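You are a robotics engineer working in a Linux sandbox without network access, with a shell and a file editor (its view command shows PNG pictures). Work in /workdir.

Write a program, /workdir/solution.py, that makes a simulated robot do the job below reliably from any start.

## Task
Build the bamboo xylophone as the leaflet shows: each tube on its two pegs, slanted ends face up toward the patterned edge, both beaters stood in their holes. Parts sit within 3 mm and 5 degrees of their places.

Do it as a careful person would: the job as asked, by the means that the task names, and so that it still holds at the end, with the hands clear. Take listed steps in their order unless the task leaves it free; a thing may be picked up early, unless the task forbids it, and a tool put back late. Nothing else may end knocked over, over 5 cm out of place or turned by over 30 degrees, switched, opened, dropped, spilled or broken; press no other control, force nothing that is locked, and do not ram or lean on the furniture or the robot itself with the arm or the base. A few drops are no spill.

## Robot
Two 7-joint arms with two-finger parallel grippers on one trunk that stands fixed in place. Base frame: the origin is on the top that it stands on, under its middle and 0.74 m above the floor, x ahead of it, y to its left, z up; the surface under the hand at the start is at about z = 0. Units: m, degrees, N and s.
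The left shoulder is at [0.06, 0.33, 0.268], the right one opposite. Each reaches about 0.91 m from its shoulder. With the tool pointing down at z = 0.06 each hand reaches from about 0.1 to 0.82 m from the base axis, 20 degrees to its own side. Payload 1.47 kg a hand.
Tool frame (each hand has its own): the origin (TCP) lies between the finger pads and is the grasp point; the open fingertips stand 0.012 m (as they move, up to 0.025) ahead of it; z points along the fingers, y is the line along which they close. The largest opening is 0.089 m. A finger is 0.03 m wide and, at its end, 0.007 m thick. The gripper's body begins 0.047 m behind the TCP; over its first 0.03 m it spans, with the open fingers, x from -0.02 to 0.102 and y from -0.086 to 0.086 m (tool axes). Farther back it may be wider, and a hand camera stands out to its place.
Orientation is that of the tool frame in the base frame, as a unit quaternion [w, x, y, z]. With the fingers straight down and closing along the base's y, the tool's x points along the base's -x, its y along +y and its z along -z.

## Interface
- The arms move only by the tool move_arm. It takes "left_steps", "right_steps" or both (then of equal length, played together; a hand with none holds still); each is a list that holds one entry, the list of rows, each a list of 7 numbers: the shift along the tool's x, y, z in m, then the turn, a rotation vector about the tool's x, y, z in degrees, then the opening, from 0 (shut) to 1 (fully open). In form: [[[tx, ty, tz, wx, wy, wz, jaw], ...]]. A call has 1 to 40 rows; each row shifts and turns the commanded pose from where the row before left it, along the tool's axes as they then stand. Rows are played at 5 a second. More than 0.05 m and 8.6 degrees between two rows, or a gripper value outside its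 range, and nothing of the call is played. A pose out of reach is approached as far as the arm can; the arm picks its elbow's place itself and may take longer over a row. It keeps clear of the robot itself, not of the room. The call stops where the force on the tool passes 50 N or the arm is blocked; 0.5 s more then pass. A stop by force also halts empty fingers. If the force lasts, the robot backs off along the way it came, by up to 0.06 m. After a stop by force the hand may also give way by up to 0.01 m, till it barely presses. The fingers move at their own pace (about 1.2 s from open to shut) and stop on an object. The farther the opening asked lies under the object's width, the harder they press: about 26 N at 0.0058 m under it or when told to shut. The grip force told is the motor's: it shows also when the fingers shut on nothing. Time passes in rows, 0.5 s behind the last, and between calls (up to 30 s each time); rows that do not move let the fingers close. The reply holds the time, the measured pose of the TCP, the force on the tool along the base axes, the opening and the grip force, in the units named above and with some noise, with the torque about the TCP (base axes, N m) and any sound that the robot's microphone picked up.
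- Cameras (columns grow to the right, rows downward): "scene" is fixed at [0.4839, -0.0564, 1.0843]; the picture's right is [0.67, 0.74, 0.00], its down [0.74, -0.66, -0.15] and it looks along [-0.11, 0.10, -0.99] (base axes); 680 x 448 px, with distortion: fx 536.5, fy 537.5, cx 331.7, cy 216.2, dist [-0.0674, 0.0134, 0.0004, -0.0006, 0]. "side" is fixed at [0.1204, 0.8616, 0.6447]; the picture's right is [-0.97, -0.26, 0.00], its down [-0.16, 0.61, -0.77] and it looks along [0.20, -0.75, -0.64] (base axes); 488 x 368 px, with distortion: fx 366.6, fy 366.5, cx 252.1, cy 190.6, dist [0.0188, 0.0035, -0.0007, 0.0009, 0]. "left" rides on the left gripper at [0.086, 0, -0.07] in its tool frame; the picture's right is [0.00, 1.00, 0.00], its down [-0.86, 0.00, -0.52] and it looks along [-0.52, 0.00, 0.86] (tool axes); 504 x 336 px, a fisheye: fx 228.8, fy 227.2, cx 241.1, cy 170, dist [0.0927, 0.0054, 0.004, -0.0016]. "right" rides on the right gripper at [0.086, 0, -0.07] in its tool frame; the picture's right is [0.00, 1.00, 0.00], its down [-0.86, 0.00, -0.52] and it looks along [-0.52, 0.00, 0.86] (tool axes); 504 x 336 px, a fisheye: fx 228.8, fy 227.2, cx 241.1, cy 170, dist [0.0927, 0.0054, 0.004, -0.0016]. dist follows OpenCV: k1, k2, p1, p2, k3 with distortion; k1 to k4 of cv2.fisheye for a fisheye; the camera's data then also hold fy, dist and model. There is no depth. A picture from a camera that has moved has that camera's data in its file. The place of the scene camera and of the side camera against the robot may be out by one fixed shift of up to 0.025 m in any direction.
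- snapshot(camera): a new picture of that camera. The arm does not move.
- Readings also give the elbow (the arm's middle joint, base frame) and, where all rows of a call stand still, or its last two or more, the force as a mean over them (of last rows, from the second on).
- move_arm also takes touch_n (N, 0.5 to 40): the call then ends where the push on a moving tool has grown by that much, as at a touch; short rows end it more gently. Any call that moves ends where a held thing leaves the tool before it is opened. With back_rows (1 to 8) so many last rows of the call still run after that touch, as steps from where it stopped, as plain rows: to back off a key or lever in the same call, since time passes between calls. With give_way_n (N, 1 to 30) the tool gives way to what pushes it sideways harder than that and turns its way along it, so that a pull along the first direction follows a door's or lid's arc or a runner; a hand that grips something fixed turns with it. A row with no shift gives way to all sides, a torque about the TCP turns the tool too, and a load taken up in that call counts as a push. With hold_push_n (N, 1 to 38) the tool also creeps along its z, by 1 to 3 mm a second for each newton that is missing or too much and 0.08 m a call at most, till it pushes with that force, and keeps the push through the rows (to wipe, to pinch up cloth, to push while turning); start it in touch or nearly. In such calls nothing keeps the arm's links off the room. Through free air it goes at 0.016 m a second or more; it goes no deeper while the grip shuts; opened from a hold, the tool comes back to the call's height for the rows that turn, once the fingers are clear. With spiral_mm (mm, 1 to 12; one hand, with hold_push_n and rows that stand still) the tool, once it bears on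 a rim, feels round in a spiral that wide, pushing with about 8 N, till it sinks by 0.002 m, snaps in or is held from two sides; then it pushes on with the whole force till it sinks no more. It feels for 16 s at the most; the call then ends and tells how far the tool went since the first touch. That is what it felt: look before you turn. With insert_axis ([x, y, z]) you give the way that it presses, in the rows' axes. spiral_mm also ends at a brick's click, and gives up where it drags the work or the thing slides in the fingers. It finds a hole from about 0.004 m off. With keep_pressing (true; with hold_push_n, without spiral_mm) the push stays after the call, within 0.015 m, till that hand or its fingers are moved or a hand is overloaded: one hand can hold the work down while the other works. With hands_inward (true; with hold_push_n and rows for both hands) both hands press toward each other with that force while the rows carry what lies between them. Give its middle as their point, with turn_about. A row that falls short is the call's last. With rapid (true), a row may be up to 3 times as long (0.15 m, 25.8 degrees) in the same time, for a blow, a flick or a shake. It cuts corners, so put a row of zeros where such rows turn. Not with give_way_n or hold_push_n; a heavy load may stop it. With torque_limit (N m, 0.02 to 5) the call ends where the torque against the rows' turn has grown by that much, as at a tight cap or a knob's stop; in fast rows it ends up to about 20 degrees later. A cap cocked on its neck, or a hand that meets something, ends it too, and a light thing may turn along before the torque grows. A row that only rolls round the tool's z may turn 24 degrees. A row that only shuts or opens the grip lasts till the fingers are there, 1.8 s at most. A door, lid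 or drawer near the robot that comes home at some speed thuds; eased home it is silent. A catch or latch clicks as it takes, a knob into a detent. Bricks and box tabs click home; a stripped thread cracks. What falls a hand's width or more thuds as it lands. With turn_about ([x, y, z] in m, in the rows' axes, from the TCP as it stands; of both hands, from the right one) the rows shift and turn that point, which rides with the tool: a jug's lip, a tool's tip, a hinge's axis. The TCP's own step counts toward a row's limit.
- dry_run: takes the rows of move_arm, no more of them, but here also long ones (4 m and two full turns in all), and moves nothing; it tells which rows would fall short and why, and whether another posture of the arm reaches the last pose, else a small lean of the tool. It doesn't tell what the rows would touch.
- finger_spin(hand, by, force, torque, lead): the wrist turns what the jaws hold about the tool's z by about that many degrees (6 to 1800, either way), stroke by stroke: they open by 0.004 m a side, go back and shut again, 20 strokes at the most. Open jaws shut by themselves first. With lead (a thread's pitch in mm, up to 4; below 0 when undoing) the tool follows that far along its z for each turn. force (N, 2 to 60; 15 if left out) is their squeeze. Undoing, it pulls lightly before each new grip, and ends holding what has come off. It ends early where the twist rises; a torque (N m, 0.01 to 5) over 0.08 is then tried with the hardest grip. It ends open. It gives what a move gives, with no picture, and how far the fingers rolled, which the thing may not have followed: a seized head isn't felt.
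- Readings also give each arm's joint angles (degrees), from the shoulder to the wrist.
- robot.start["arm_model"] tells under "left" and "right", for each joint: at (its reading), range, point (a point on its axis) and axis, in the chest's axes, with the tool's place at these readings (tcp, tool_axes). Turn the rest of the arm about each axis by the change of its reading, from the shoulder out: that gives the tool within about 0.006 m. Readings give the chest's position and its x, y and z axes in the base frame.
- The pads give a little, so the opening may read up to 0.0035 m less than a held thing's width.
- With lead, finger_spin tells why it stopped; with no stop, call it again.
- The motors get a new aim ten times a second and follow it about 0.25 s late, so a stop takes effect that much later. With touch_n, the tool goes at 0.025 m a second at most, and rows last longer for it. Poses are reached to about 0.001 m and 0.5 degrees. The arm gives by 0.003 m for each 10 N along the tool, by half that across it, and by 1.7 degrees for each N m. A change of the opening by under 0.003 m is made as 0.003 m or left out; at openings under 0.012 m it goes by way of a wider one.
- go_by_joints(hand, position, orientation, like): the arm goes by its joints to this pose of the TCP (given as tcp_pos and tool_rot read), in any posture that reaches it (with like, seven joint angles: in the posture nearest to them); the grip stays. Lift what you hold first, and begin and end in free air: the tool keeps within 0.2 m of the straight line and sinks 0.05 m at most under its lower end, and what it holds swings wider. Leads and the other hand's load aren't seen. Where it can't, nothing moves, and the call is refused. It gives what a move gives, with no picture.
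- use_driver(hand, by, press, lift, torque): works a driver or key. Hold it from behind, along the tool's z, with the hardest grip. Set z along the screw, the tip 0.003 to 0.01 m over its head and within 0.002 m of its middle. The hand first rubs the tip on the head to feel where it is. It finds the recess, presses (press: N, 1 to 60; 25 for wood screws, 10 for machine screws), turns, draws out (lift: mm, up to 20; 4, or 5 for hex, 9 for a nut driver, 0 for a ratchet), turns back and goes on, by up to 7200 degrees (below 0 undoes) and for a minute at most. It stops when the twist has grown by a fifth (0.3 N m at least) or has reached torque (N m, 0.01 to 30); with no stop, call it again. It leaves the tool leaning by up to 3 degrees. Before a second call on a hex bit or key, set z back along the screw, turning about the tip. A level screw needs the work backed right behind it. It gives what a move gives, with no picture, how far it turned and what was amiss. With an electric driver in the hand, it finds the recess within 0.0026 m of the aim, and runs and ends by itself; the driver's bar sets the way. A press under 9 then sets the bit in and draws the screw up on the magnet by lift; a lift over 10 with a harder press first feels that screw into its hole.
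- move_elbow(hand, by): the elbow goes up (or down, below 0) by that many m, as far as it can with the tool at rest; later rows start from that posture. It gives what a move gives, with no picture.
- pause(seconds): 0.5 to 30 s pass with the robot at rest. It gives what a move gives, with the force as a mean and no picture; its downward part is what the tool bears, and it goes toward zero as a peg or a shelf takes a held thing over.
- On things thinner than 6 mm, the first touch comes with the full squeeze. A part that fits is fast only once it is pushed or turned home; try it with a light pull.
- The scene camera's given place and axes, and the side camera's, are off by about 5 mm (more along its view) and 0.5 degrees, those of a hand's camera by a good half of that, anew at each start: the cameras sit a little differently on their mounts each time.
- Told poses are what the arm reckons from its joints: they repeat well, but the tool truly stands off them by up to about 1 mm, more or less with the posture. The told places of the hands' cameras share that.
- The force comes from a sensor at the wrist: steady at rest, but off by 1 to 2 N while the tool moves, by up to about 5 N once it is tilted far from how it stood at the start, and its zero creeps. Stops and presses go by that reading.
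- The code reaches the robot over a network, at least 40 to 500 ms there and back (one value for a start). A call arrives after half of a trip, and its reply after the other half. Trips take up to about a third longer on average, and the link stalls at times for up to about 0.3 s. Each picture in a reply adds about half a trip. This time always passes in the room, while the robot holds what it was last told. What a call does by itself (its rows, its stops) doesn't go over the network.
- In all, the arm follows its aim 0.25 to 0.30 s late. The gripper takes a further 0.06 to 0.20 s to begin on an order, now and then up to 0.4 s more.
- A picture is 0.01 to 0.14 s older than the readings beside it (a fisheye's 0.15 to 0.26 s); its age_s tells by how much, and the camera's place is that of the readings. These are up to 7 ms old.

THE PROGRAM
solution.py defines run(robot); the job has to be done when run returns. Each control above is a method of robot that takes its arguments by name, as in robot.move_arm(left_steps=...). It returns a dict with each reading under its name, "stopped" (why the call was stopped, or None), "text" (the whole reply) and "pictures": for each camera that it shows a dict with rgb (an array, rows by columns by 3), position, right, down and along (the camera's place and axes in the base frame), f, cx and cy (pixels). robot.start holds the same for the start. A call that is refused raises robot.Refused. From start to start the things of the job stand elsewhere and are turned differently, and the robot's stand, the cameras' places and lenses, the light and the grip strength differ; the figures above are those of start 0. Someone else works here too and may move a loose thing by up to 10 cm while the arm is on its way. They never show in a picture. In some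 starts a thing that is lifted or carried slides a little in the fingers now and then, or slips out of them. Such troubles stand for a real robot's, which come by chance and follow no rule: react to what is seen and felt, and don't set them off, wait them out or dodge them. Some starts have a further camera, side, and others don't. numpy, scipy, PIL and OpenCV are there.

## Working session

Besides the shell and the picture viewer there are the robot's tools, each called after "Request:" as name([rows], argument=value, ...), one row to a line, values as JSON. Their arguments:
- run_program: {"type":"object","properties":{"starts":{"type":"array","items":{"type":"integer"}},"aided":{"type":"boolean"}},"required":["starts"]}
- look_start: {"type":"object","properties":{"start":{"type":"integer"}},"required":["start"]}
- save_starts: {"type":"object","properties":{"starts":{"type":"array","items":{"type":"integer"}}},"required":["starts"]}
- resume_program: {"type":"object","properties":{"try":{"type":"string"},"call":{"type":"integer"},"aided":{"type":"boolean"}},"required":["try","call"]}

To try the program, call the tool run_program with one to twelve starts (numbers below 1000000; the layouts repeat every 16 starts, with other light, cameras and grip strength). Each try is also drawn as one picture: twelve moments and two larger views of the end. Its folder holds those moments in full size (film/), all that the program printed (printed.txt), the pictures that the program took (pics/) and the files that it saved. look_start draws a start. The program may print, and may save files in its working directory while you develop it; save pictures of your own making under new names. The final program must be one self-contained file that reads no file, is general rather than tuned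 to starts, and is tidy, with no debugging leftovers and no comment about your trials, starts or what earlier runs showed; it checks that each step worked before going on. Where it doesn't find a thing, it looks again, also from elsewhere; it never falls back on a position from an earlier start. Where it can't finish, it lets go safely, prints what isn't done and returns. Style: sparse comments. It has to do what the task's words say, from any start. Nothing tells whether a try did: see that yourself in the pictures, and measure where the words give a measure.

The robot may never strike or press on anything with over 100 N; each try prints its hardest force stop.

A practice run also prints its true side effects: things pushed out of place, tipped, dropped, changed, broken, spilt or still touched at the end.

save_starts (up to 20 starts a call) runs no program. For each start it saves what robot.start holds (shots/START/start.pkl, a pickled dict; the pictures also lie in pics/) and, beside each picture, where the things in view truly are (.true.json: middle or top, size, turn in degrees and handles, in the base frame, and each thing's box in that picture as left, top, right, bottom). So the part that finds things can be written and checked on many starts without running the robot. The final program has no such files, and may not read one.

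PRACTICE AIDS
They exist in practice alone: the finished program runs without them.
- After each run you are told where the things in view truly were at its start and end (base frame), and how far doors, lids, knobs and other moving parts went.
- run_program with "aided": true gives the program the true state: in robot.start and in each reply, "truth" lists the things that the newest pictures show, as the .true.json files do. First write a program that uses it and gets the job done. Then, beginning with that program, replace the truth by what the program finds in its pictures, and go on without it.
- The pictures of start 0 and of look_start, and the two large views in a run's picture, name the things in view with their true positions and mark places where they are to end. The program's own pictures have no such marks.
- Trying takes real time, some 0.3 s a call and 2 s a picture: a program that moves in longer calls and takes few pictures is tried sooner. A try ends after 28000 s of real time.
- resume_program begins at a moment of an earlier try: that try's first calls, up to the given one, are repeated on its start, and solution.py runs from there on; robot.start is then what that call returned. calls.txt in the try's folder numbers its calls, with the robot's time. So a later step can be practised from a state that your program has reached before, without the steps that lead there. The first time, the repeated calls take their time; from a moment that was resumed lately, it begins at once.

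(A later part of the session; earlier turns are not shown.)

```bash
cd /workdir && ls && wc -l p*.py && cat mk.sh && cat p1_geom.py
```

```text
b1.py
b2.py
b3.py
b4.py
c1.py
devlib.py
dv.py
e1.py
e10.py
e2.py
e3.py
e4.py
e5.py
e6.py
e7.py
e8.py
e9.py
fit0.py
fix5r.npy
fix5r2.npy
geo.py
kin.py
l1.py
mk.sh
p1_geom.py
p2_vision.py
p3_motion.py
p4_job.py
p5_dev.py
pics
pv.py
runs
shots
solution.py
start0
sv.py
t1.py
t2.py
t3.py
truth.py
v
  275 p1_geom.py
  328 p2_vision.py
  245 p3_motion.py
  352 p4_job.py
   30 p5_dev.py
    9 pv.py
 1239 total
#!/bin/bash
# mk.sh: dev build; mk.sh final: clean build
cd /workdir
if [ "$1" = final ]; then cat p1_geom.py p2_vision.py p3_motion.py p4_job.py | grep -v '#D$' > solution.py
else cat p1_geom.py p2_vision.py p3_motion.py p4_job.py p5_dev.py > solution.py; fi
python3 -c "import ast;ast.parse(open('solution.py').read())"
"""Builds the bamboo xylophone: two trestles, eight tubes and two beaters, guided by the hand cameras."""
from itertools import product

import cv2
import numpy as np
from numpy.linalg import inv, norm
from scipy.spatial import cKDTree
from scipy.spatial.transform import Rotation

# Lengths are in m and angles in degrees; a pose is a 4 x 4 matrix.
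X, Y, Z = np.eye(3)


def unit(v):
    return v / np.maximum(norm(v, axis=-1, keepdims=True), 1e-12)


def dot(a, b):
    return (a * b).sum(-1)


def shift(v):
    pose = np.eye(4)
    pose[:3, 3] = v
    return pose


def turn(vector):
    pose = np.eye(4)
    pose[:3, :3] = Rotation.from_rotvec(vector, degrees=True).as_matrix()
    return pose


def frame(origin, x, z):
    z = unit(z)
    y = unit(np.cross(z, x))
    pose = shift(origin)
    pose[:3, :3] = np.c_[np.cross(y, z), y, z]
    return pose


def apply(pose, points):
    return np.asarray(points) @ pose[:3, :3].T + pose[:3, 3]


def rotvec(pose):
    return Rotation.from_matrix(pose[:3, :3]).as_rotvec(degrees=True)


def heading(pose):
    """The turn about the vertical, read from the x axis or, if that stands upright, from the y axis."""
    if abs(pose[2, 0]) < 0.9:
        return np.degrees(np.arctan2(pose[1, 0], pose[0, 0]))
    return np.degrees(np.arctan2(-pose[0, 1], pose[1, 1]))


def tilt(pose):
    return np.degrees(np.arccos(np.clip(pose[2, 2], -1, 1)))


def wrap(angle):
    return (angle + 180) % 360 - 180


def gap(a, b):
    return norm(a[:3, 3] - b[:3, 3]), norm(rotvec(inv(a) @ b))


def grid(*axes):
    return np.stack(np.meshgrid(*axes, indexing='ij'), -1).reshape(-1, len(axes)).astype(float)


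def between(a, b, step):
    count = max(int(np.ceil(norm(np.subtract(b, a)) / step)), 1)
    return np.array(a) + (np.arange(count)[:, None] + 0.5) / count * np.subtract(b, a)


def downward(position, yaw, pitch=0):
    """A tool pose with the fingers down and the camera on the side that yaw points away from."""
    return shift(position) @ turn(Z * yaw) @ turn(Y * (180 - pitch))


# ---------------------------------------------------------------- the parts

# Against the table's grey: log brightness, log red / green, log green / blue, and their spreads.
COLOURS = {
    'pink': (0.24, 0.34, -0.21, 0.35, 0.13, 0.11), 'purple': (-0.30, 0.34, -0.69, 0.4, 0.14, 0.17),
    'blue': (-0.34, -0.42, -0.58, 0.4, 0.16, 0.16), 'teal': (-0.32, -0.76, -0.08, 0.4, 0.22, 0.12),
    'green': (-0.39, -0.57, 0.43, 0.4, 0.18, 0.16), 'yellow': (0.09, 0.09, 0.80, 0.35, 0.11, 0.17),
    'orange': (-0.21, 0.48, 0.56, 0.35, 0.11, 0.14), 'red': (-0.50, 0.97, 0.03, 0.4, 0.2, 0.12),
    'bamboo': (0.05, 0.10, 0.27, 0.28, 0.08, 0.09), 'rail': (-0.65, 0.24, 0.21, 0.3, 0.1, 0.1),
    'board': (-0.62, 0.28, -0.01, 0.28, 0.16, 0.07), 'dark': (-1.25, 0.04, 0.05, 0.35, 0.1, 0.12),
    'grey': (-0.05, 0.0, 0.0, 0.35, 0.06, 0.06), 'hole': (-1.7, 0.1, 0.15, 0.55, 0.5, 0.5)}
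NAMES = list(COLOURS)
PALETTE = np.array(list(COLOURS.values()))

TUBE_RADIUS, BORE = 0.009, 0.0065
SLANT, SLANT_START = 1.2, -0.0065
BOARD_TOP = 0.018
LEG_HOLES = [[(-0.06955, side * 0.03135), (0.06955, side * 0.04778)] for side in (1, -1)]
BEATER_HOLES = [(-0.127, 0.025), (-0.127, -0.025)]
PEG_X = (np.arange(8) - 3.5) * 0.0282
PEG_TIP = 0.077 + 0.008 * np.arange(8)
CUSHION = 0.0564 + 0.008 * np.arange(8)
RAIL = 0.0763
TRESTLE_FOOT = 0.006
BEATER_FOOT, BEATER_HEAD = 0.004, 0.115
LEAFLET_TOP = np.array([0, 0.054, 0.263])


class Shape:
    """A part's model: outlines to fit, coloured spots to search for, and balls to keep clear of."""

    def __init__(self, centre):
        self.centre = np.array(centre, float)
        self.rods, self.marks, self.spots, self.balls = np.zeros((0, 8)), np.zeros((0, 17)), np.zeros((0, 5)), np.zeros((0, 4))
        self.rests = [np.eye(4)]

    def add(self, table, *columns):
        count = len(columns[0])
        columns = [np.broadcast_to(c, (count, 3) if np.ndim(c) else (count, 1)) for c in columns]
        setattr(self, table, np.vstack([getattr(self, table), np.hstack(columns)]))

    def spot(self, points, colour, weight):
        self.add('spots', np.reshape(points, (-1, 3)), NAMES.index(colour), weight / (np.size(points) / 3))

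    def mark(self, points, along, out, colour, face, other=0 * Z, group=0):
        """An edge with the colour inside it. It shows where just one of its two faces does."""
        self.add('marks', points, along, out, face, other, NAMES.index(colour), group)

    def rod(self, a, b, radius, colour):
        self.add('rods', [a], b, radius, NAMES.index(colour))
        self.add('balls', between(a, b, max(radius, 0.006)), radius)

    def rim(self, centre, axis, radius, colour, kind, count=16, group=0):
        angle = (np.arange(count)[:, None] + 0.5) * 2 * np.pi / count
        side = unit(np.cross(axis, Y))
        radial = np.cos(angle) * side + np.sin(angle) * np.cross(axis, side)
        out, face, other = {'hole': (radial, axis, 0 * Z), 'paint': (axis, radial, 0 * Z),
                            'end': (axis + radial, axis, radial)}[kind]
        self.mark(centre + radius * radial, np.cross(axis, radial), out, colour, face, other, group)

    def slab(self, half_x, half_y, colour):
        for out, along, far, half in ((X, Y, half_x, half_y), (Y, X, half_y, half_x)):
            for side in (1, -1):
                middle = side * far * out + BOARD_TOP * Z
                edge = between(middle - (half - 0.005) * along, middle + (half - 0.005) * along, 0.008)
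                self.mark(edge, along, side * out, colour, Z, side * out)
                self.spot(edge[::3] - side * 0.007 * out, colour, 0.15)
                self.spot(edge[::3] + side * 0.022 * out, colour, -0.2)
        self.spot(grid(np.linspace(-0.7, 0.7, 5) * half_x, [-half_y / 2, 0, half_y / 2], [BOARD_TOP]), colour, 0.4)
        self.add('balls', grid(*[np.linspace(0.008 - h, h - 0.008, int(h / 0.007)) for h in (half_x, half_y)], [0.009]), 0.009)


def board_shape():
    shape = Shape(BOARD_TOP * Z)
    shape.slab(0.14, 0.075, 'board')
    for hole, radius in zip(LEG_HOLES[0] + LEG_HOLES[1] + BEATER_HOLES, [0.0046] * 4 + [0.0037] * 2):
        shape.rim(np.r_[hole, BOARD_TOP], Z, radius, 'hole', 'hole', group=1)
    shape.seed = 'board', BOARD_TOP * Z, 0.02
    return shape


def stand_shape():
    shape = Shape(BOARD_TOP * Z)
    shape.slab(0.125, 0.0425, 'bamboo')
    shape.seed = 'bamboo', BOARD_TOP * Z, 0.015
    return shape


def trestle_shape():
    """x runs from the low end to the high one; z = 0 is the table when the trestle is seated."""
    shape = Shape(RAIL * Z)
    slope = X + Z * 8 / 28.2
    ends = RAIL * Z - 0.1078 * slope, RAIL * Z + 0.1078 * slope
    shape.rod(*ends, 0.0058, 'rail')
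    for end, side in zip(ends, (-1, 1)):
        shape.rim(end, unit(side * slope), 0.0058, 'rail', 'end', 12)
    for x in (-0.07, 0.07):
        shape.rod((x, 0, BOARD_TOP + 0.004), RAIL * Z + x * slope - 0.008 * Z, 0.0063, 'rail')
        shape.add('balls', [(x, 0, TRESTLE_FOOT + 0.004), (x, 0, BOARD_TOP)], 0.004)
        shape.spot(between((x, 0, 0.025), RAIL * Z + x * slope, 0.02), 'rail', 0.05)
    for x, top, tip in zip(PEG_X, CUSHION, PEG_TIP):
        shape.rod((x, 0, top + 0.002), (x, 0, tip - 0.003), 0.002, 'bamboo')
        shape.rim(np.array([x, 0, top]), Z, 0.0053, 'dark', 'end', 16, group=1)
        shape.spot([x, 0, top - 0.002], 'dark', 0.03)
        shape.spot([x, 0, tip - 0.008], 'bamboo', 0.02)
    middle = between(*ends, 0.01)
    shape.spot(middle, 'rail', 0.7)
    shape.spot(np.vstack([middle[::2] + 0.014 * Y, middle[::2] - 0.014 * Y]), 'rail', -0.5)
    shape.spot([ends[0] - 0.012 * slope, ends[1] + 0.012 * slope], 'rail', -0.1)
    shape.seed = 'rail', RAIL * Z, 0.006
    shape.feet = grid([-0.07, 0.07], [0], [TRESTLE_FOOT])
    return shape


def beater_shape():
    shape = Shape(BEATER_HEAD * Z)
    shape.rod(BEATER_FOOT * Z, (BEATER_HEAD - 0.007) * Z, 0.00275, 'bamboo')
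    shape.rod((BEATER_HEAD - 0.006) * Z, (BEATER_HEAD + 0.006) * Z, 0.008, 'red')
    for side in (1, -1):
        shape.rim((BEATER_HEAD + side * 0.007) * Z, side * Z, 0.008, 'red', 'end', 24, group=1)
    shape.rim(BEATER_FOOT * Z, -Z, 0.00275, 'bamboo', 'end', 12, group=2)
    shape.spot(grid([-0.003, 0.003], [-0.003, 0.003], [BEATER_HEAD]), 'red', 0.8)
    shape.spot(grid([-0.015, 0.015], [-0.015, 0.015], [BEATER_HEAD]), 'red', -1)
    shape.spot(between(0.025 * Z, 0.095 * Z, 0.012), 'bamboo', 0.2)
    shape.seed = 'red', BEATER_HEAD * Z, 0.003
    shape.feet = np.array([BEATER_FOOT * Z])
    return shape


def tube_shape(index):
    """x points to the slanted end and z to the side that its cut faces."""
    shape = Shape(0 * Z)
    colour, r, band = NAMES[index], TUBE_RADIUS, 0.013
    half = shape.half = 0.055 + 0.006 * index
    shape.holes = np.array([X, -X]) * (0.0281 + 0.00328 * index)
    shape.rod(-half * X, -band * X, r, 'bamboo')
    shape.rod(-band * X, band * X, r, colour)
    shape.rod(band * X, (half - 0.016) * X, r, 'bamboo')
    shape.add('balls', [(half - 0.008) * X], r)
    for side in (1, -1):
        shape.rim(side * band * X, side * X, r, colour, 'paint', 24)
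    shape.rim(-half * X, -X, r, 'bamboo', 'end', 24, group=2)

    angle = (np.arange(16) + 0.5) * np.pi / 8
    c, s = np.cos(angle), np.sin(angle)
    for hole, side in product(shape.holes, (1, -1)):
        z = side * np.sqrt(r ** 2 - (0.0026 * s) ** 2)
        shape.mark(hole + np.c_[0.0026 * c, 0.0026 * s, z], np.c_[-s, c, 0 * c], np.c_[c, s, 0 * c], 'hole', side * Z, group=1)

    angle = (np.arange(32) + 0.5) * np.pi / 16
    radial = np.c_[0 * angle, np.cos(angle), np.sin(angle)]
    cut = np.where(radial[:, 2:] * r > SLANT_START, unit(X + SLANT * Z), X)
    edge = r * radial + X * (half - SLANT * np.maximum(r * radial[:, 2:] - SLANT_START, 0))
    shape.mark(edge, np.cross(cut, radial), cut + radial, 'bamboo', cut, radial, group=2)
    cut, radial = cut[radial[:, 2] > 0.2], radial[radial[:, 2] > 0.2]
    edge = BORE * radial + X * (half - SLANT * (BORE * radial[:, 2:] - SLANT_START))
    shape.mark(edge, np.cross(cut, radial), radial - SLANT * X * radial[:, 2:], 'hole', cut, group=2)

    body = np.vstack([between(side * 0.018 * X, side * (half - 0.012) * X, 0.012) for side in (1, -1)])
    shape.spot(grid([-0.009, 0, 0.009], [-0.005, 0.005], [0.003]), colour, 0.5)
    shape.spot(np.vstack([body + 0.005 * Y, body - 0.005 * Y]), 'bamboo', 0.5)
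    shape.spot(grid([-0.019, 0.019], [0], [0.003]), colour, -0.3)
    shape.spot(grid([0], [-0.014, 0.014], [0]), colour, -0.3)
    shape.spot(np.vstack([body + 0.014 * Y, body - 0.014 * Y]), 'bamboo', -0.3)
    shape.rests = [shift(r * Z)]
    shape.seed = colour, 0 * Z, 0.004
    shape.feet = shape.holes - r * Z
    return shape


def leaflet_shape():
    """A sheet that leans on two struts. It is only an obstacle."""
    shape = Shape(0 * Z)
    foot, top, half = -0.0965 * Y, LEAFLET_TOP, 0.21 * X
    for a, b in ((foot - half, foot + half), (top - half, top + half), (foot - half, top - half), (foot + half, top + half)):
        shape.mark(np.linspace(a, b, 16)[1:-1], unit(b - a), 0 * Z, 'grey', 0 * Z)
    for u, v in grid(np.linspace(-1, 1, 22), np.linspace(0, 1, 16)):
        shape.add('balls', [u * half + foot + v * (top - foot)], 0.017)
    for side, y, z in grid([-1, 1], np.arange(-0.08, 0.08, 0.02), np.arange(0, 0.19, 0.02)):
        if z <= min(1.75 * (y + 0.0965), 2.5 * (0.075 - y)):
            shape.add('balls', [(side * 0.125, y, z)], 0.017)
    return shape


def combined(base, members):
    """One shape to search for, made of a base and the parts on it (pairs of shape and pose on the base)."""
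    shape = Shape(base.centre)
    shape.seed = base.seed
    shape.spots = np.vstack([base.spots] + [np.c_[apply(pose, s.spots[:, :3]), s.spots[:, 3:]] * (1, 1, 1, 1, 0.3) for s, pose in members])
    shape.spots[:, 4] /= 1 + 0.3 * len(members)
    return shape
```

```bash
cd /workdir && cat p2_vision.py
```

```text
# ---------------------------------------------------------------- seeing

def segment_gap(a, b, c, d):
    """Least distances between the segments a-b and c-d, and where on a-b (0 to 1) they lie."""
    u, v, w = b - a, d - c, a - c
    uu, vv, uv, uw, vw = dot(u, u), dot(v, v), dot(u, v), dot(u, w), dot(v, w)
    s = np.clip((uv * vw - vv * uw) / np.maximum(uu * vv - uv ** 2, 1e-14), 0, 1)
    t = np.clip((uv * s + vw) / vv, 0, 1)
    s = np.clip((uv * t - uw) / uu, 0, 1)
    return norm(w + s[..., None] * u - t[..., None] * v, axis=-1), s


def fingertip(opening):
    """How far the fingertips stand ahead of the TCP."""
    return np.interp(opening, [0, 0.018, 0.03, 0.05, 0.07, 0.089], [0.0244, 0.0253, 0.0248, 0.0227, 0.0185, 0.012])


def finger_boxes(opening):
    """Fingers and their links in the tool frame, as rows of low and high corner."""
    inner, tip = opening / 2, fingertip(opening)
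    boxes = np.array([[[-0.015, inner, tip - 0.009], [0.015, inner + 0.007, tip]],
                      [[-0.015, inner, tip - 0.041], [0.015, inner + 0.0135, tip - 0.009]],
                      [[-0.013, inner, tip - 0.055], [0.013, inner + 0.022, tip - 0.041]],
                      [[-0.013, 0.006, tip - 0.063], [0.013, inner + 0.036, tip - 0.055]],
                      [[-0.013, 0.006, -0.08], [0.013, min(inner + 0.052, 0.088), tip - 0.063]]])
    return np.vstack([boxes, np.sort(boxes * (1, -1, 1), axis=1)])


def tones(rgb):
    level = np.log((np.maximum(rgb, 0) + 0.08) / 1.08)
    return np.stack([level.mean(-1), level[..., 0] - level[..., 1], level[..., 1] - level[..., 2]], -1)


def misfit(tone, colour):
    return (((tone - PALETTE[colour, :3]) / PALETTE[colour, 3:]) ** 2).sum(-1)


class View:
    """One picture of a hand camera, white balanced on the table."""

    def __init__(self, picture, tool, opening, mount):
        self.lens = {key: np.array(picture[key], float) for key in ('f', 'fy', 'cx', 'cy', 'dist')}
        self.told = frame(picture['position'], picture['right'], np.array(picture['along']))
        self.tool, self.opening = tool, opening
        self.remount(mount)
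        self.rgb = cv2.GaussianBlur(np.asarray(picture['rgb'], np.float32), (0, 0), 0.6)
        self.rgb /= self.white()
        self.odds = None

    def remount(self, mount):
        self.camera = self.told @ mount
        self.eye = self.camera[:3, 3]

    def white(self):
        points = grid(np.arange(0.05, 0.5, 0.01), np.arange(-0.6, 0.6, 0.01), [0])
        seen = self.read(self.rgb, points[self.open_to(points)])
        if len(seen) < 50:
            seen = self.rgb[:200:4, ::4].reshape(-1, 3)
        tone = tones(seen / np.percentile(seen, 75))
        seen = seen[(norm(tone[:, 1:], axis=1) < 0.22) & (tone[:, 0] > -0.7)]
        for width in (0.2, 0.1):
            if len(seen) < 20:
                return np.median(self.rgb, (0, 1))
            white = np.median(seen, 0)
            seen = seen[norm(tones(seen / white) * (0.4, 1, 1), axis=1) < width]
        return white

    def project(self, points):
        x, y, z = np.moveaxis((points - self.eye) @ self.camera[:3, :3], -1, 0)
        r = np.hypot(x, y)
        angle = np.arctan2(r, z)
        scale = angle * np.polyval(np.r_[self.lens['dist'][::-1], 1], np.minimum(angle, 1.4) ** 2) / np.maximum(r, 1e-9)
        return self.lens['f'] * scale * x + self.lens['cx'], self.lens['fy'] * scale * y + self.lens['cy']

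    def read(self, image, points):
        u, v = self.project(points)
        u, v = np.clip(u, 0, image.shape[1] - 1.001), np.clip(v, 0, image.shape[0] - 1.001)
        i, j = v.astype(int), u.astype(int)
        a, b = (v - i)[..., None], (u - j)[..., None]
        return (image[i, j] * (1 - b) + image[i, j + 1] * b) * (1 - a) + (image[i + 1, j] * (1 - b) + image[i + 1, j + 1] * b) * a

    def open_to(self, points):
        """Which points lie in the picture and are not behind the fingers."""
        u, v = self.project(points)
        if not hasattr(self, 'mask'):
            self.mask = np.zeros(self.rgb.shape[:2], np.uint8)
            self.mask[4:-16, 4:-4] = 1
            rows, columns = np.indices(self.mask.shape)
            self.mask[np.hypot(columns - self.lens['cx'], rows - self.lens['cy']) > 1.15 * self.lens['f']] = 0
            for box in finger_boxes(self.opening):
                corners = grid(*box.T)
                edges = np.vstack([corners + t * (corners[k] - corners) for k in range(8) for t in (0, 0.25, 0.5)])
                hull = cv2.convexHull(np.int32(np.c_[self.project(apply(self.tool, edges))].round()))
                cv2.fillConvexPoly(self.mask, hull, 0)
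                cv2.polylines(self.mask, [hull], True, 0, 5)
        height, width = self.mask.shape
        return self.mask[np.clip(v, 0, height - 1).astype(int), np.clip(u, 0, width - 1).astype(int)] > 0

    def colours(self):
        """For each pixel, how likely each colour is."""
        if self.odds is None:
            tone = tones(self.rgb)
            odds = np.stack([np.exp(-0.5 * misfit(tone, k)) for k in range(NAMES.index('hole'))], -1)
            self.odds = np.float32(odds / (odds.sum(-1, keepdims=True) + 0.004))
        return self.odds

    def outline(self, shape, pose, others):
        """Points on the edges that a part shows, with the direction across each, its colour and its group."""
        eye = apply(inv(pose), self.eye)
        point, along, out, face, other = np.split(shape.marks[:, :15], 5, axis=1)
        sight = unit(eye - point)
        shown = (dot(face, sight) > np.where(other.any(1), 0, 0.3)) != (dot(other, sight) > 0)
        rows = [np.c_[point, along, out, shape.marks[:, 15:]][shown]]
        for rod in shape.rods:
            axis, radius = unit(rod[3:6] - rod[:3]), rod[6]
            middle = between(rod[:3], rod[3:6], 0.004)
            across = eye - rod[:3] - dot(eye - rod[:3], axis) * axis
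            if norm(across) > 0.2 * norm(eye - middle.mean(0)):
                lean = radius / norm(across)
                for side in (1, -1):
                    out = side * np.cross(axis, unit(across)) * np.sqrt(max(1 - lean ** 2, 0)) + lean * unit(across)
                    rows.append(np.c_[middle + radius * out, np.tile(np.r_[axis, out, rod[7], 0], (len(middle), 1))])
        rows = np.vstack(rows)
        point, along, out = apply(pose, rows[:, :3]), rows[:, 3:6] @ pose[:3, :3].T, rows[:, 6:9] @ pose[:3, :3].T
        sight = unit(self.eye - point)
        across = np.cross(along, sight)
        shown = self.open_to(point) & (norm(across, axis=1) > 0.3 * norm(along, axis=1))
        rods = np.vstack([placed_rods(shape, pose), others])
        if len(rods):
            near = point + 0.012 * sight
            distance, _ = segment_gap(near[:, None], self.eye, rods[:, :3], rods[:, 3:6])
            margin = np.where(np.arange(len(rods)) < len(shape.rods), -0.0015, 0.001)
            shown &= (distance > rods[:, 6] + margin).all(1)
        across = unit(across) * np.sign(dot(across, out))[:, None]
        return point[shown], across[shown], rows[shown, 9].astype(int), rows[shown, 10].astype(int)

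    def edges(self, point, across, colour, reach):
        """How many pixels outward the edge of that colour lies from each point (NaN if there is none)."""
        pixel = norm(point - self.eye, axis=1) / self.lens['f']
        steps = np.arange(-reach - 2, reach + 2.1, 0.5)
        rgb = self.read(self.rgb, point[:, None] + steps[:, None] * (pixel[:, None] * across)[:, None])
        mix = rgb @ np.array([[0.1, 1, 0], [0.2, -1, 1], [0.05, 0, -1]])
        slope = norm(mix[:, 6:-2] - mix[:, 2:-6], axis=-1)
        wrong = np.sqrt(misfit(tones(rgb), colour[:, None]))
        inside, outside = np.minimum(wrong[:, :-8], wrong[:, 1:-7]), np.maximum(wrong[:, 8:], wrong[:, 7:-1])
        worth = np.sqrt(slope) * np.clip(outside - inside, 0, 1.5) / (1 + (inside / 2.5) ** 4) / (1 + (steps[4:-4] / reach) ** 2)
        peak = (slope[:, 1:-1] >= slope[:, :-2]) & (slope[:, 1:-1] > slope[:, 2:]) & (slope[:, 1:-1] > 0.025)
        rows, best = np.arange(len(point)), np.argmax(worth[:, 1:-1] * peak, 1) + 1
        a, b, c = slope[rows, best - 1], slope[rows, best], slope[rows, best + 1]
        offset = steps[best + 4] + 0.25 * (a - c) / np.minimum(a - 2 * b + c, -1e-9)
        return np.where(peak[rows, best - 1] & (worth[rows, best] > 0.04), offset, np.nan), pixel


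NO_RODS = np.zeros((0, 8))


def placed_rods(shape, pose):
    return np.c_[apply(pose, shape.rods[:, :3]), apply(pose, shape.rods[:, 3:6]), shape.rods[:, 6:]]


def solve(slopes, offsets, spreads, start, noise=0.5):
    """Robust least squares for a step; each unknown already lies `start` from where it is expected."""
    step = np.zeros(len(spreads))
    for width in (4, 2, 1, 0.6, 0.6):
        weight = 1 / (1 + ((offsets - slopes @ step) / width) ** 2) ** 2 / noise ** 2
        step = np.linalg.solve(slopes.T @ (slopes * weight[:, None]) + np.diag(1 / spreads ** 2),
                               slopes.T @ (weight * offsets) - start / spreads ** 2)
    return step, offsets - slopes @ step


def measure(view, shape, pose, others, reach):
    """Edge offsets, how they change with the part's pose (about its centre) and with each colour's bias, and groups."""
    point, across, colour, group = view.outline(shape, pose, others)
    offset, pixel = view.edges(point, across, colour, reach)
    local, across = apply(inv(pose), point) - shape.centre, across @ pose[:3, :3]
    slopes = np.c_[across, np.radians(np.cross(local, across))] / pixel[:, None]
    return offset, slopes, np.eye(len(NAMES))[colour], group


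def nudged(shape, pose, step):
    return pose @ shift(shape.centre + step[:3]) @ turn(step[3:6]) @ shift(-shape.centre)


def fit(shape, pose, views, spreads, others=NO_RODS, reaches=(9, 5, 3, 2, 2)):
    """The pose at which the part's edges meet those in the pictures, and the share found of each group of edges."""
    spreads = np.r_[np.array(spreads[:3]) / 1000, spreads[3:], [0.2] * len(NAMES)]
    moved = np.zeros(len(spreads))
    for reach in reaches:
        offset, slopes, biases, group = map(np.concatenate, zip(*[measure(v, shape, pose, others, reach) for v in views]))
        found = ~np.isnan(offset)
        step, rest = solve(np.c_[slopes, biases][found], offset[found], spreads, moved)
        moved[:6] += step[:6]
        pose = nudged(shape, pose, step)
    found[found] = abs(rest) < 0.9
    return pose, np.array([found[group == g].sum() / ((group == g).sum() + 3) for g in range(3)])


def likeness(shape, poses, views):
    """How well the colours in the pictures agree with the part at each of these poses."""
    points = shape.spots[:, :3] @ poses[:, :3, :3].transpose(0, 2, 1) + poses[:, None, :3, 3]
    colour, weight = shape.spots[:, 3].astype(int), shape.spots[:, 4]
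    total, count = np.zeros(points.shape[:2]), np.full(points.shape[:2], 1e-3)
    for view in views:
        near = view.open_to(points[:, ::5]).any(1)
        u, v = view.project(points[near])
        odds = view.colours()
        i, j = np.clip(v + 0.5, 0, odds.shape[0] - 1).astype(int), np.clip(u + 0.5, 0, odds.shape[1] - 1).astype(int)
        sure = view.mask[i, j] / dot(points[near] - view.eye, points[near] - view.eye) ** 2
        total[near] += sure * odds[i, j, colour]
        count[near] += sure
    return total / count @ weight


def search(shape, views, area, rests=None, keep=6):
    """The likeliest places of a part within an area (low and high corner), best first, with their scores."""
    colour, anchor, step = shape.seed
    poses = []
    for rest in shape.rests if rests is None else rests:
        seeds = grid(*[np.arange(low, high, step) for low, high in np.transpose(area)], [apply(rest, anchor)[2]])
        votes = np.max([view.read(view.colours()[..., [NAMES.index(colour)]], seeds)[:, 0] * view.open_to(seeds) for view in views], 0)
        seeds = seeds[votes > 0.4]
        base = shift(-apply(rest, anchor)) @ rest
        turns = np.array([turn(Z * yaw) @ base for yaw in range(0, 360, 10)])
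        batch = np.tile(turns, (len(seeds), 1, 1))
        batch[:, :3, 3] += np.repeat(seeds, len(turns), 0)
        poses.append(batch)
    poses = np.concatenate(poses)
    scores = np.concatenate([[]] + [likeness(shape, poses[k:k + 4000], views) for k in range(0, len(poses), 4000)])
    found = []
    while len(found) < keep and scores.max(initial=0) > 0.1:
        pose = poses[np.argmax(scores)]
        scores[norm(poses[:, :3, 3] - pose[:3, 3], axis=1) < 0.025] = 0
        for size in (1, 0.5, 0.5, 0.25):
            middle = apply(pose, anchor)
            trials = np.array([shift(middle + size * step * np.array([x, y, 0])) @ turn(Z * size * 6 * yaw) @ shift(-middle) @ pose
                               for x, y, yaw in product((0, 1, -1), repeat=3)])
            score = likeness(shape, trials, views)
            pose = trials[np.argmax(score)]
        found.append((score.max(), pose))
    return sorted(found, key=lambda item: -item[0])


def calibrate(shape, pose, groups):
    """How a hand camera truly sits on its mount, from views of one flat thing that lies on the table.

    The views of a group differ only in the wrist's roll, so they share the arm's own small error.
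    """
    spreads = np.r_[0.01, 0.01, 0.0002, 0.03, 0.03, 5, [0.003] * 3, [0.4] * 3, [0.2] * len(NAMES),
                    np.tile([0.0006] * 3 + [0.1] * 3, len(groups))]
    mount, moved = np.eye(4), np.zeros(len(spreads))
    for reach in (9, 6, 4, 2, 2, 2):
        offsets, rows = [], []
        for k, group in enumerate(groups):
            seen = nudged(shape, pose, moved[-6 * len(groups):][6 * k:])
            for view in group:
                view.remount(mount)
                offset, slopes, biases, _ = measure(view, shape, seen, NO_RODS, reach)
                relative = inv(view.camera) @ seen @ shift(shape.centre)
                push, twist = slopes[:, :3] @ relative[:3, :3].T, slopes[:, 3:] @ relative[:3, :3].T
                offsets.append(offset)
                rows.append(np.c_[slopes, -push, -twist - np.radians(np.cross(relative[:3, 3], push)), biases,
                                  np.kron(np.eye(len(groups))[k], slopes)])
        offset, rows = np.concatenate(offsets), np.vstack(rows)
        found = ~np.isnan(offset)
        step, rest = solve(rows[found], offset[found], spreads, moved, 0.2)
        step[12:12 + len(NAMES)] = 0
        moved += step
        pose, mount = nudged(shape, pose, step), mount @ shift(step[6:9]) @ turn(step[9:12])
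    print('   groups', (moved[-6 * len(groups):].reshape(-1, 6) * ([1000] * 3 + [1] * 3))[-2:].ravel(), np.median(abs(rest)))  #D
    return mount, pose, (abs(rest) < 0.6).sum() / max(len(offset), 1)


def contrast(shape, poses, views):
    """How sharply the brightness changes across all four edges of a sheet at each of these poses."""
    rotations = poses[:, :3, :3].transpose(0, 2, 1)
    points, along = shape.marks[:, :3] @ rotations + poses[:, None, :3, 3], shape.marks[:, 3:6] @ rotations
    normal = unit(np.cross(along[:, :1], along[:, -1:]))
    total, count = np.zeros(points.shape[:2]), np.full(points.shape[:2], 0.2)
    for view in views:
        level = np.log(view.rgb.mean(-1, keepdims=True) + 0.1)
        seen = view.open_to(points) & (abs(dot(normal, unit(points - view.eye))) > 0.1)
        point, sight = points[seen], points[seen] - view.eye
        step = 2 * norm(sight, axis=1, keepdims=True) / view.lens['f']
        across = step * unit(np.cross(along[seen], sight))
        ahead = np.cross(across, unit(sight))
        change = [abs(view.read(level, point + d) - view.read(level, point - d))[:, 0] for d in (across, ahead)]
        total[seen] += np.clip((change[0] - 2 * change[1]) / 0.1, 0, 1)
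        count[seen] += 1
    return ((total / count).reshape(len(poses), 4, -1).mean(2) + 0.02).prod(1) ** 0.25


def find_leaflets(shape, views):
    """Each long straight line is tried as a leaflet's top edge."""
    poses, cell = [], 0.002
    for view in views:
        span = np.arange(-0.4, 0.4, cell)
        points = grid(span + view.eye[0], span + view.eye[1], [LEAFLET_TOP[2]])
        flat = np.clip(150 * view.read(view.rgb, points).mean(-1), 0, 255).reshape(len(span), -1)
        lines = cv2.createLineSegmentDetector().detect(np.uint8(flat.T))[0]
        for ends in [] if lines is None else lines.reshape(-1, 2, 2) * cell + span[0] + view.eye[:2]:
            ends = np.c_[ends, [LEAFLET_TOP[2]] * 2]
            length = norm(ends[1] - ends[0])
            if 0.07 < length < 0.44 and view.open_to(ends.mean(0)):
                slides = np.arange(length / 2 - 0.22, 0.22 - length / 2, 0.008)
                for side in (1, -1):
                    pose = frame(ends.mean(0), side * (ends[1] - ends[0]), Z)
                    poses += [pose @ shift(slide * X - LEAFLET_TOP) for slide in slides]
    poses, found = np.reshape(poses, (-1, 4, 4)), []
    scores = contrast(shape, poses, views)
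    for _ in range(12):
        if scores.max(initial=0) < 0.15:
            break
        pose = poses[np.argmax(scores)]
        scores[norm((poses - pose)[:, :2].reshape(-1, 8), axis=1) < 0.06] = 0
        for size in (2, 1, 1, 0.5):
            trials = np.array([pose @ shift(size * np.array([0.003 * x, 0.002 * y, 0])) @ turn(Z * size * 0.6 * yaw)
                               for x, y, yaw in product((0, 1, -1), repeat=3)])
            score = contrast(shape, trials, views)
            pose = trials[np.argmax(score)]
        found.append((score.max(), pose))
    leaflets = []
    for score, pose in sorted(found, key=lambda item: -item[0]):
        print('   leaflet', round(score, 2), show(pose))  #D
        if score > 0.6 and all(norm(pose[:3, 3] - other[:3, 3]) > 0.42 for other in leaflets):
            leaflets.append(pose)
    return leaflets
```

```bash
cd /workdir && cat p3_motion.py
```

```text
# ---------------------------------------------------------------- moving

UPPER_ARM, FOREARM, HAND = np.array([[0.0525, 0, 0.293], [-0.0775, 0, 0.3426], [-0.076, 0, 0.2468]])
JOINT_LOW = np.array([-175, -116, -175, 35, -175, -95, -175])
JOINT_HIGH = np.array([175, 118, 175, 181, 175, 178, 175])
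WIDEST = 0.089
TRAVEL_HEIGHT = 0.37
BODY_BOXES = np.array([[[-0.035, -0.055, -0.16], [0.035, 0.055, -0.047]], [[-0.057, -0.02, -0.125], [-0.03, 0.02, -0.082]],
                       [[0.076, -0.018, -0.1], [0.114, 0.018, -0.063]], [[0.035, -0.016, -0.128], [0.085, 0.016, -0.08]]])


class Setback(Exception):
    """A step did not go as planned."""


def about_z(angle):
    c, s, o = np.cos(angle), np.sin(angle), 0 * angle
    return np.stack([c, -s, o, s, c, o, o, o, o + 1], -1).reshape(np.shape(angle) + (3, 3))


def about_y(angle):
    c, s, o = np.cos(angle), np.sin(angle), 0 * angle
    return np.stack([c, o, s, o, o + 1, o, -s, o, c], -1).reshape(np.shape(angle) + (3, 3))


def line_of_poses(a, b, step, angle):
    vector = rotvec(inv(a) @ b)
    count = int(max(norm(b[:3, 3] - a[:3, 3]) / step, norm(vector) / angle)) + 1
    return [shift(t * (b - a)[:3, 3]) @ a @ turn(t * vector) for t in np.arange(1, count + 1) / count]


class Room:
    """Everything to keep clear of, as balls (rows of x, y, z and radius)."""

    def __init__(self, balls):
        self.balls, self.tree = balls, cKDTree(balls[:, :3])

    def clearance(self, tool, opening, load=None):
        """The least gap to the hand and to the balls that it holds (given in the tool frame)."""
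        boxes = np.vstack([finger_boxes(opening), BODY_BOXES])
        balls = self.balls[self.tree.query_ball_point(apply(tool, [0.02, 0, -0.07]), 0.24)]
        local = ((balls[:, :3] - tool[:3, 3]) @ tool[:3, :3])[:, None]
        gaps = norm(np.maximum(np.maximum(boxes[:, 0] - local, local - boxes[:, 1]), 0), axis=-1) - balls[:, 3:]
        lowest = tool[2, 3] + (boxes * tool[2, :3]).min(1).sum(1).min()
        least = min(gaps.min(initial=0.1), lowest)
        if load is not None:
            points = apply(tool, load[:, :3])
            distance, nearest = self.tree.query(points, 6)
            least = min(least, ((distance - self.balls[nearest, 3]).min(1) - load[:, 3]).min(), (points[:, 2] - load[:, 3]).min())
        return least

    def spares(self, tool, elbow, wrist):
        """Whether the arm's links keep off the room (the robot keeps off itself)."""
        balls = self.balls[(self.balls[:, 2] > 0.05) & (self.balls[:, 3] < 0.03)]
        flange, top = apply(tool, [[0, 0, -0.17], [0, 0, -0.26]])
        for a, b, radius in ((flange, top, 0.047), (top, wrist, 0.055), (wrist, elbow, 0.07)):
            along = np.clip(dot(balls[:, :3] - a, b - a) / dot(b - a, b - a), 0, 1)[:, None]
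            if (norm(a + along * (b - a) - balls[:, :3], axis=1) < radius + balls[:, 3]).any() or b[2] < radius + 0.01:
                return False
        return True


class Arm:
    def __init__(self, robot, name):
        self.robot, self.name = robot, name
        self.side = 1 if name == 'left' else -1
        self.shoulder = np.array([0.06, 0.33 * self.side, 0.268])
        self.signs = np.array([-self.side, 1] * 3 + [-self.side])
        self.mount, self.jaw, self.parked = np.eye(4), WIDEST, False
        self.read(robot.start)
        self.aim = self.pose

    def read(self, reply):
        w, x, y, z = reply[self.name + '_tool_rot']
        self.pose = shift(reply[self.name + '_tcp_pos'])
        self.pose[:3, :3] = Rotation.from_quat([x, y, z, w]).as_matrix()
        self.joints = np.array(reply[self.name + '_joint angles'])
        self.opening = reply[self.name + '_gripper_width']
        self.force = np.array(reply[self.name + '_wrist_force'])
        self.reply = reply  #D
        return reply.get('stopped')

    def chain(self, joints):
        """The tool's pose, and each joint's axis and place."""
        angles = np.radians(joints) * self.signs
        turns = about_z(angles), about_y(angles)
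        rotation, point, axes, points = np.eye(3), self.shoulder, [], []
        for k, link in enumerate((0 * Z, 0 * Z, UPPER_ARM, FOREARM, 0 * Z, HAND, 0 * Z)):
            axes.append(rotation[:, 2 - k % 2] * self.signs[k])
            points.append(point)
            rotation = rotation @ turns[k % 2][k]
            point = point + rotation @ link
        pose = shift(point)
        pose[:3, :3] = rotation * (-1, -1, 1)
        return pose, np.array(axes), np.array(points)

    def postures(self, pose):
        """Joint angles that reach a pose, the most natural first."""
        q7 = np.radians(np.tile(np.arange(-174, 175, 1.0), 2))
        hand = pose[:3, :3] @ about_z(-q7 - np.pi)
        wrist = pose[:3, 3] - hand @ HAND - self.shoulder
        upper, fore = norm(UPPER_ARM), norm(FOREARM)
        with np.errstate(invalid='ignore'):
            q4 = np.arccos((dot(wrist, wrist) - upper ** 2 - fore ** 2) / (2 * upper * fore))
            q4 += np.arctan2(UPPER_ARM[0], UPPER_ARM[2]) - np.arctan2(FOREARM[0], FOREARM[2])
            a, b = about_y(-q4) @ UPPER_ARM + FOREARM, np.einsum('nji,nj->ni', hand, wrist)
            q5 = np.arcsin(-b[:, 1] / a[:, 0])
        q5[len(q5) // 2:] = np.pi - q5[len(q5) // 2:]
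        q6 = np.arctan2(a[:, 0] * np.cos(q5), a[:, 2]) - np.arctan2(b[:, 0], b[:, 2])
        r = hand @ about_y(-q6) @ about_z(-q5) @ about_y(-q4)
        q = np.c_[np.arctan2(r[:, 1, 2], r[:, 0, 2]), np.arccos(np.clip(r[:, 2, 2], -1, 1)),
                  np.arctan2(r[:, 2, 1], -r[:, 2, 0]), q4, q5, q6, q7]
        q = wrap(np.degrees(np.vstack([q, q * (1, -1, 1, 1, 1, 1, 1) + np.pi * np.array([1, 0, 1, 0, 0, 0, 0])])) * self.signs)
        q = q[(np.minimum(q - JOINT_LOW, JOINT_HIGH - q) > 2).all(1) & (abs(q[:, [2, 4]]) < 90).all(1)]
        return q[np.argsort(self.strain(q))]

    @staticmethod
    def strain(joints):
        margin = np.minimum(joints - JOINT_LOW, JOINT_HIGH - joints)
        return (np.maximum(20 - margin, 0) ** 2).sum(-1) / 100 + (joints[..., 2] / 60) ** 2 + (joints[..., 4] / 60) ** 2

    def follow(self, joints, poses, room):
        """The joint angles after the tool has passed through these poses, or None if the arm can't do that."""
        last = self.chain(joints)[0]
        for waypoint in poses:
            for pose in line_of_poses(last, waypoint, 0.04, 12):
                for attempt in range(6):
                    tool, axes, points = self.chain(joints)
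                    error = np.r_[(pose - tool)[:3, 3], np.radians(rotvec(pose @ inv(tool)))]
                    if norm(error) < 0.003:
                        break
                    joints = joints + np.degrees(np.linalg.pinv(np.c_[np.cross(axes, tool[:3, 3] - points), axes].T) @ error)
                if attempt == 5 or (np.minimum(joints - JOINT_LOW, JOINT_HIGH - joints) < 2).any():
                    return None
                if not room.spares(tool, points[3], points[4]):
                    return None
            last = waypoint
        return joints

    def rows(self, poses, step, angle):
        rows, last = [], self.aim
        for waypoint in poses:
            for pose in line_of_poses(last, waypoint, step, angle):
                change = inv(last) @ pose
                rows.append([float(v) for v in (*change[:3, 3], *rotvec(change), self.jaw / WIDEST)])
                last = pose
        return rows

    def can_follow(self, poses):
        try:
            text = self.robot.dry_run(**{self.name + '_steps': [self.rows(poses, 1, 90)]})['text']
        except self.robot.Refused as refusal:
            text = str(refusal)
        if 'every row is in reach' not in text: print('   dry run:', text[:400])  #D
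        return 'every row is in reach' in text

    def play(self, rows, **options):
        self.parked = False
        return self.read(self.robot.move_arm(**{self.name + '_steps': [rows]}, **options))

    def move(self, poses, step=0.035, **options):
        """Goes through the poses in straight lines; returns why it stopped short, if it did."""
        rows, stopped = self.rows(poses, step, 7), None
        for first in range(0, len(rows), 40):
            stopped = stopped or self.play(rows[first:first + 40], **options)
        distance, angle = gap(self.pose, poses[-1])
        if not stopped and (distance > 0.004 or angle > 2):
            stopped = 'fell short'
        self.aim = self.pose if stopped else poses[-1]
        return stopped

    def go(self, poses, **options):
        stopped = self.move(poses, **options)
        if stopped:
            raise Setback(f'the {self.name} arm stopped: {stopped}')

    def jump(self, pose, joints=None):
        """Goes by the joints, which is safe only at the travel height."""
        joints = next(iter(self.postures(pose)), None) if joints is None else joints
        if joints is None:
            return False
        x, y, z, w = Rotation.from_matrix(pose[:3, :3]).as_quat().tolist()
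        try:
            reply = self.robot.go_by_joints(hand=self.name, position=pose[:3, 3].tolist(), orientation=[w, x, y, z], like=joints.tolist())
        except self.robot.Refused as refusal:
            print('   refused', show(pose), joints, refusal)  #D
            return False
        stopped = self.read(reply)
        self.aim, self.parked = self.pose, False
        self.aim = pose if not stopped and gap(pose, self.pose)[0] < 0.003 else self.pose  #D
        return not stopped

    def grip(self, opening):
        if opening != self.jaw:
            self.jaw = opening
            self.play(self.rows([self.aim], 1, 1))

    def look(self):
        self.read(self.robot.pause(seconds=0.5))
        picture = self.robot.snapshot(camera=self.name)['pictures'][self.name]
        record(self, picture)  #D
        return View(picture, self.pose, self.opening, self.mount)


def find_route(arm, joints, room, start, end, opening, load=None):
    """Yields ways from one tool pose to another, low ones first, each with the joint angles at its end."""
    margin = np.clip(min(room.clearance(pose, opening, load) for pose in (start, end)) - 0.001, 0.003, 0.012)
    a, b = start[:3, 3], end[:3, 3]
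    levels = np.unique(np.r_[a[2], b[2], np.arange(min(a[2], b[2]) + 0.025, 0.42, 0.025)])
    swing = wrap(heading(end) - heading(start))
    aside = unit(np.cross(b - a, Z))
    detours = [0, 0.08, -0.08, 0.18, -0.18]
    for detour, yaw in product(detours, (swing, swing - 360 * np.sign(swing))):
        count = int(max((norm(b - a) + 2 * abs(detour)) / 0.025, abs(yaw) / 10)) + 1
        lean = rotvec(inv(turn(Z * yaw) @ start) @ end)
        track = [shift((a + t * (b - a) + np.sin(np.pi * t) * detour * aside) * (1, 1, 0)) @ turn(Z * yaw * t) @ shift(-a) @ start @ turn(t * lean)
                 for t in np.linspace(0, 1, count + 1)]
        if arm.follow(joints, [shift((a[2] + k / count * (b - a)[2]) * Z) @ pose for k, pose in enumerate(track)], NO_ROOM) is None:
            continue
        free = np.array([[room.clearance(shift(z * Z) @ pose, opening, load) >= margin for z in levels] for pose in track])
        steps = lowest_way(free, levels, np.searchsorted(levels, a[2]), np.searchsorted(levels, b[2]))
        if steps is not None:
            poses = [shift(levels[level] * Z) @ track[k] for k, level in steps]
            last = arm.follow(joints, poses, room)
            if last is not None:
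                yield poses, last


def lowest_way(free, levels, first, last):
    """The lowest way through a table of free places (along the track by height), as pairs of indices."""
    ways = {first: (0, [])}
    for k, column in enumerate(free):
        runs = np.cumsum(~column)
        reached = {}
        for level in np.flatnonzero(column):
            options = [(cost + 3 * abs(levels[level] - levels[old]) + levels[level], way + [(k, old)] + [(k, level)] * int(old != level))
                       for old, (cost, way) in ways.items() if column[old] and runs[old] == runs[level]]
            if options:
                reached[level] = min(options)
        ways = reached
    return ways[last][1] if last in ways else None


NO_ROOM = Room(np.zeros((0, 4)))
```

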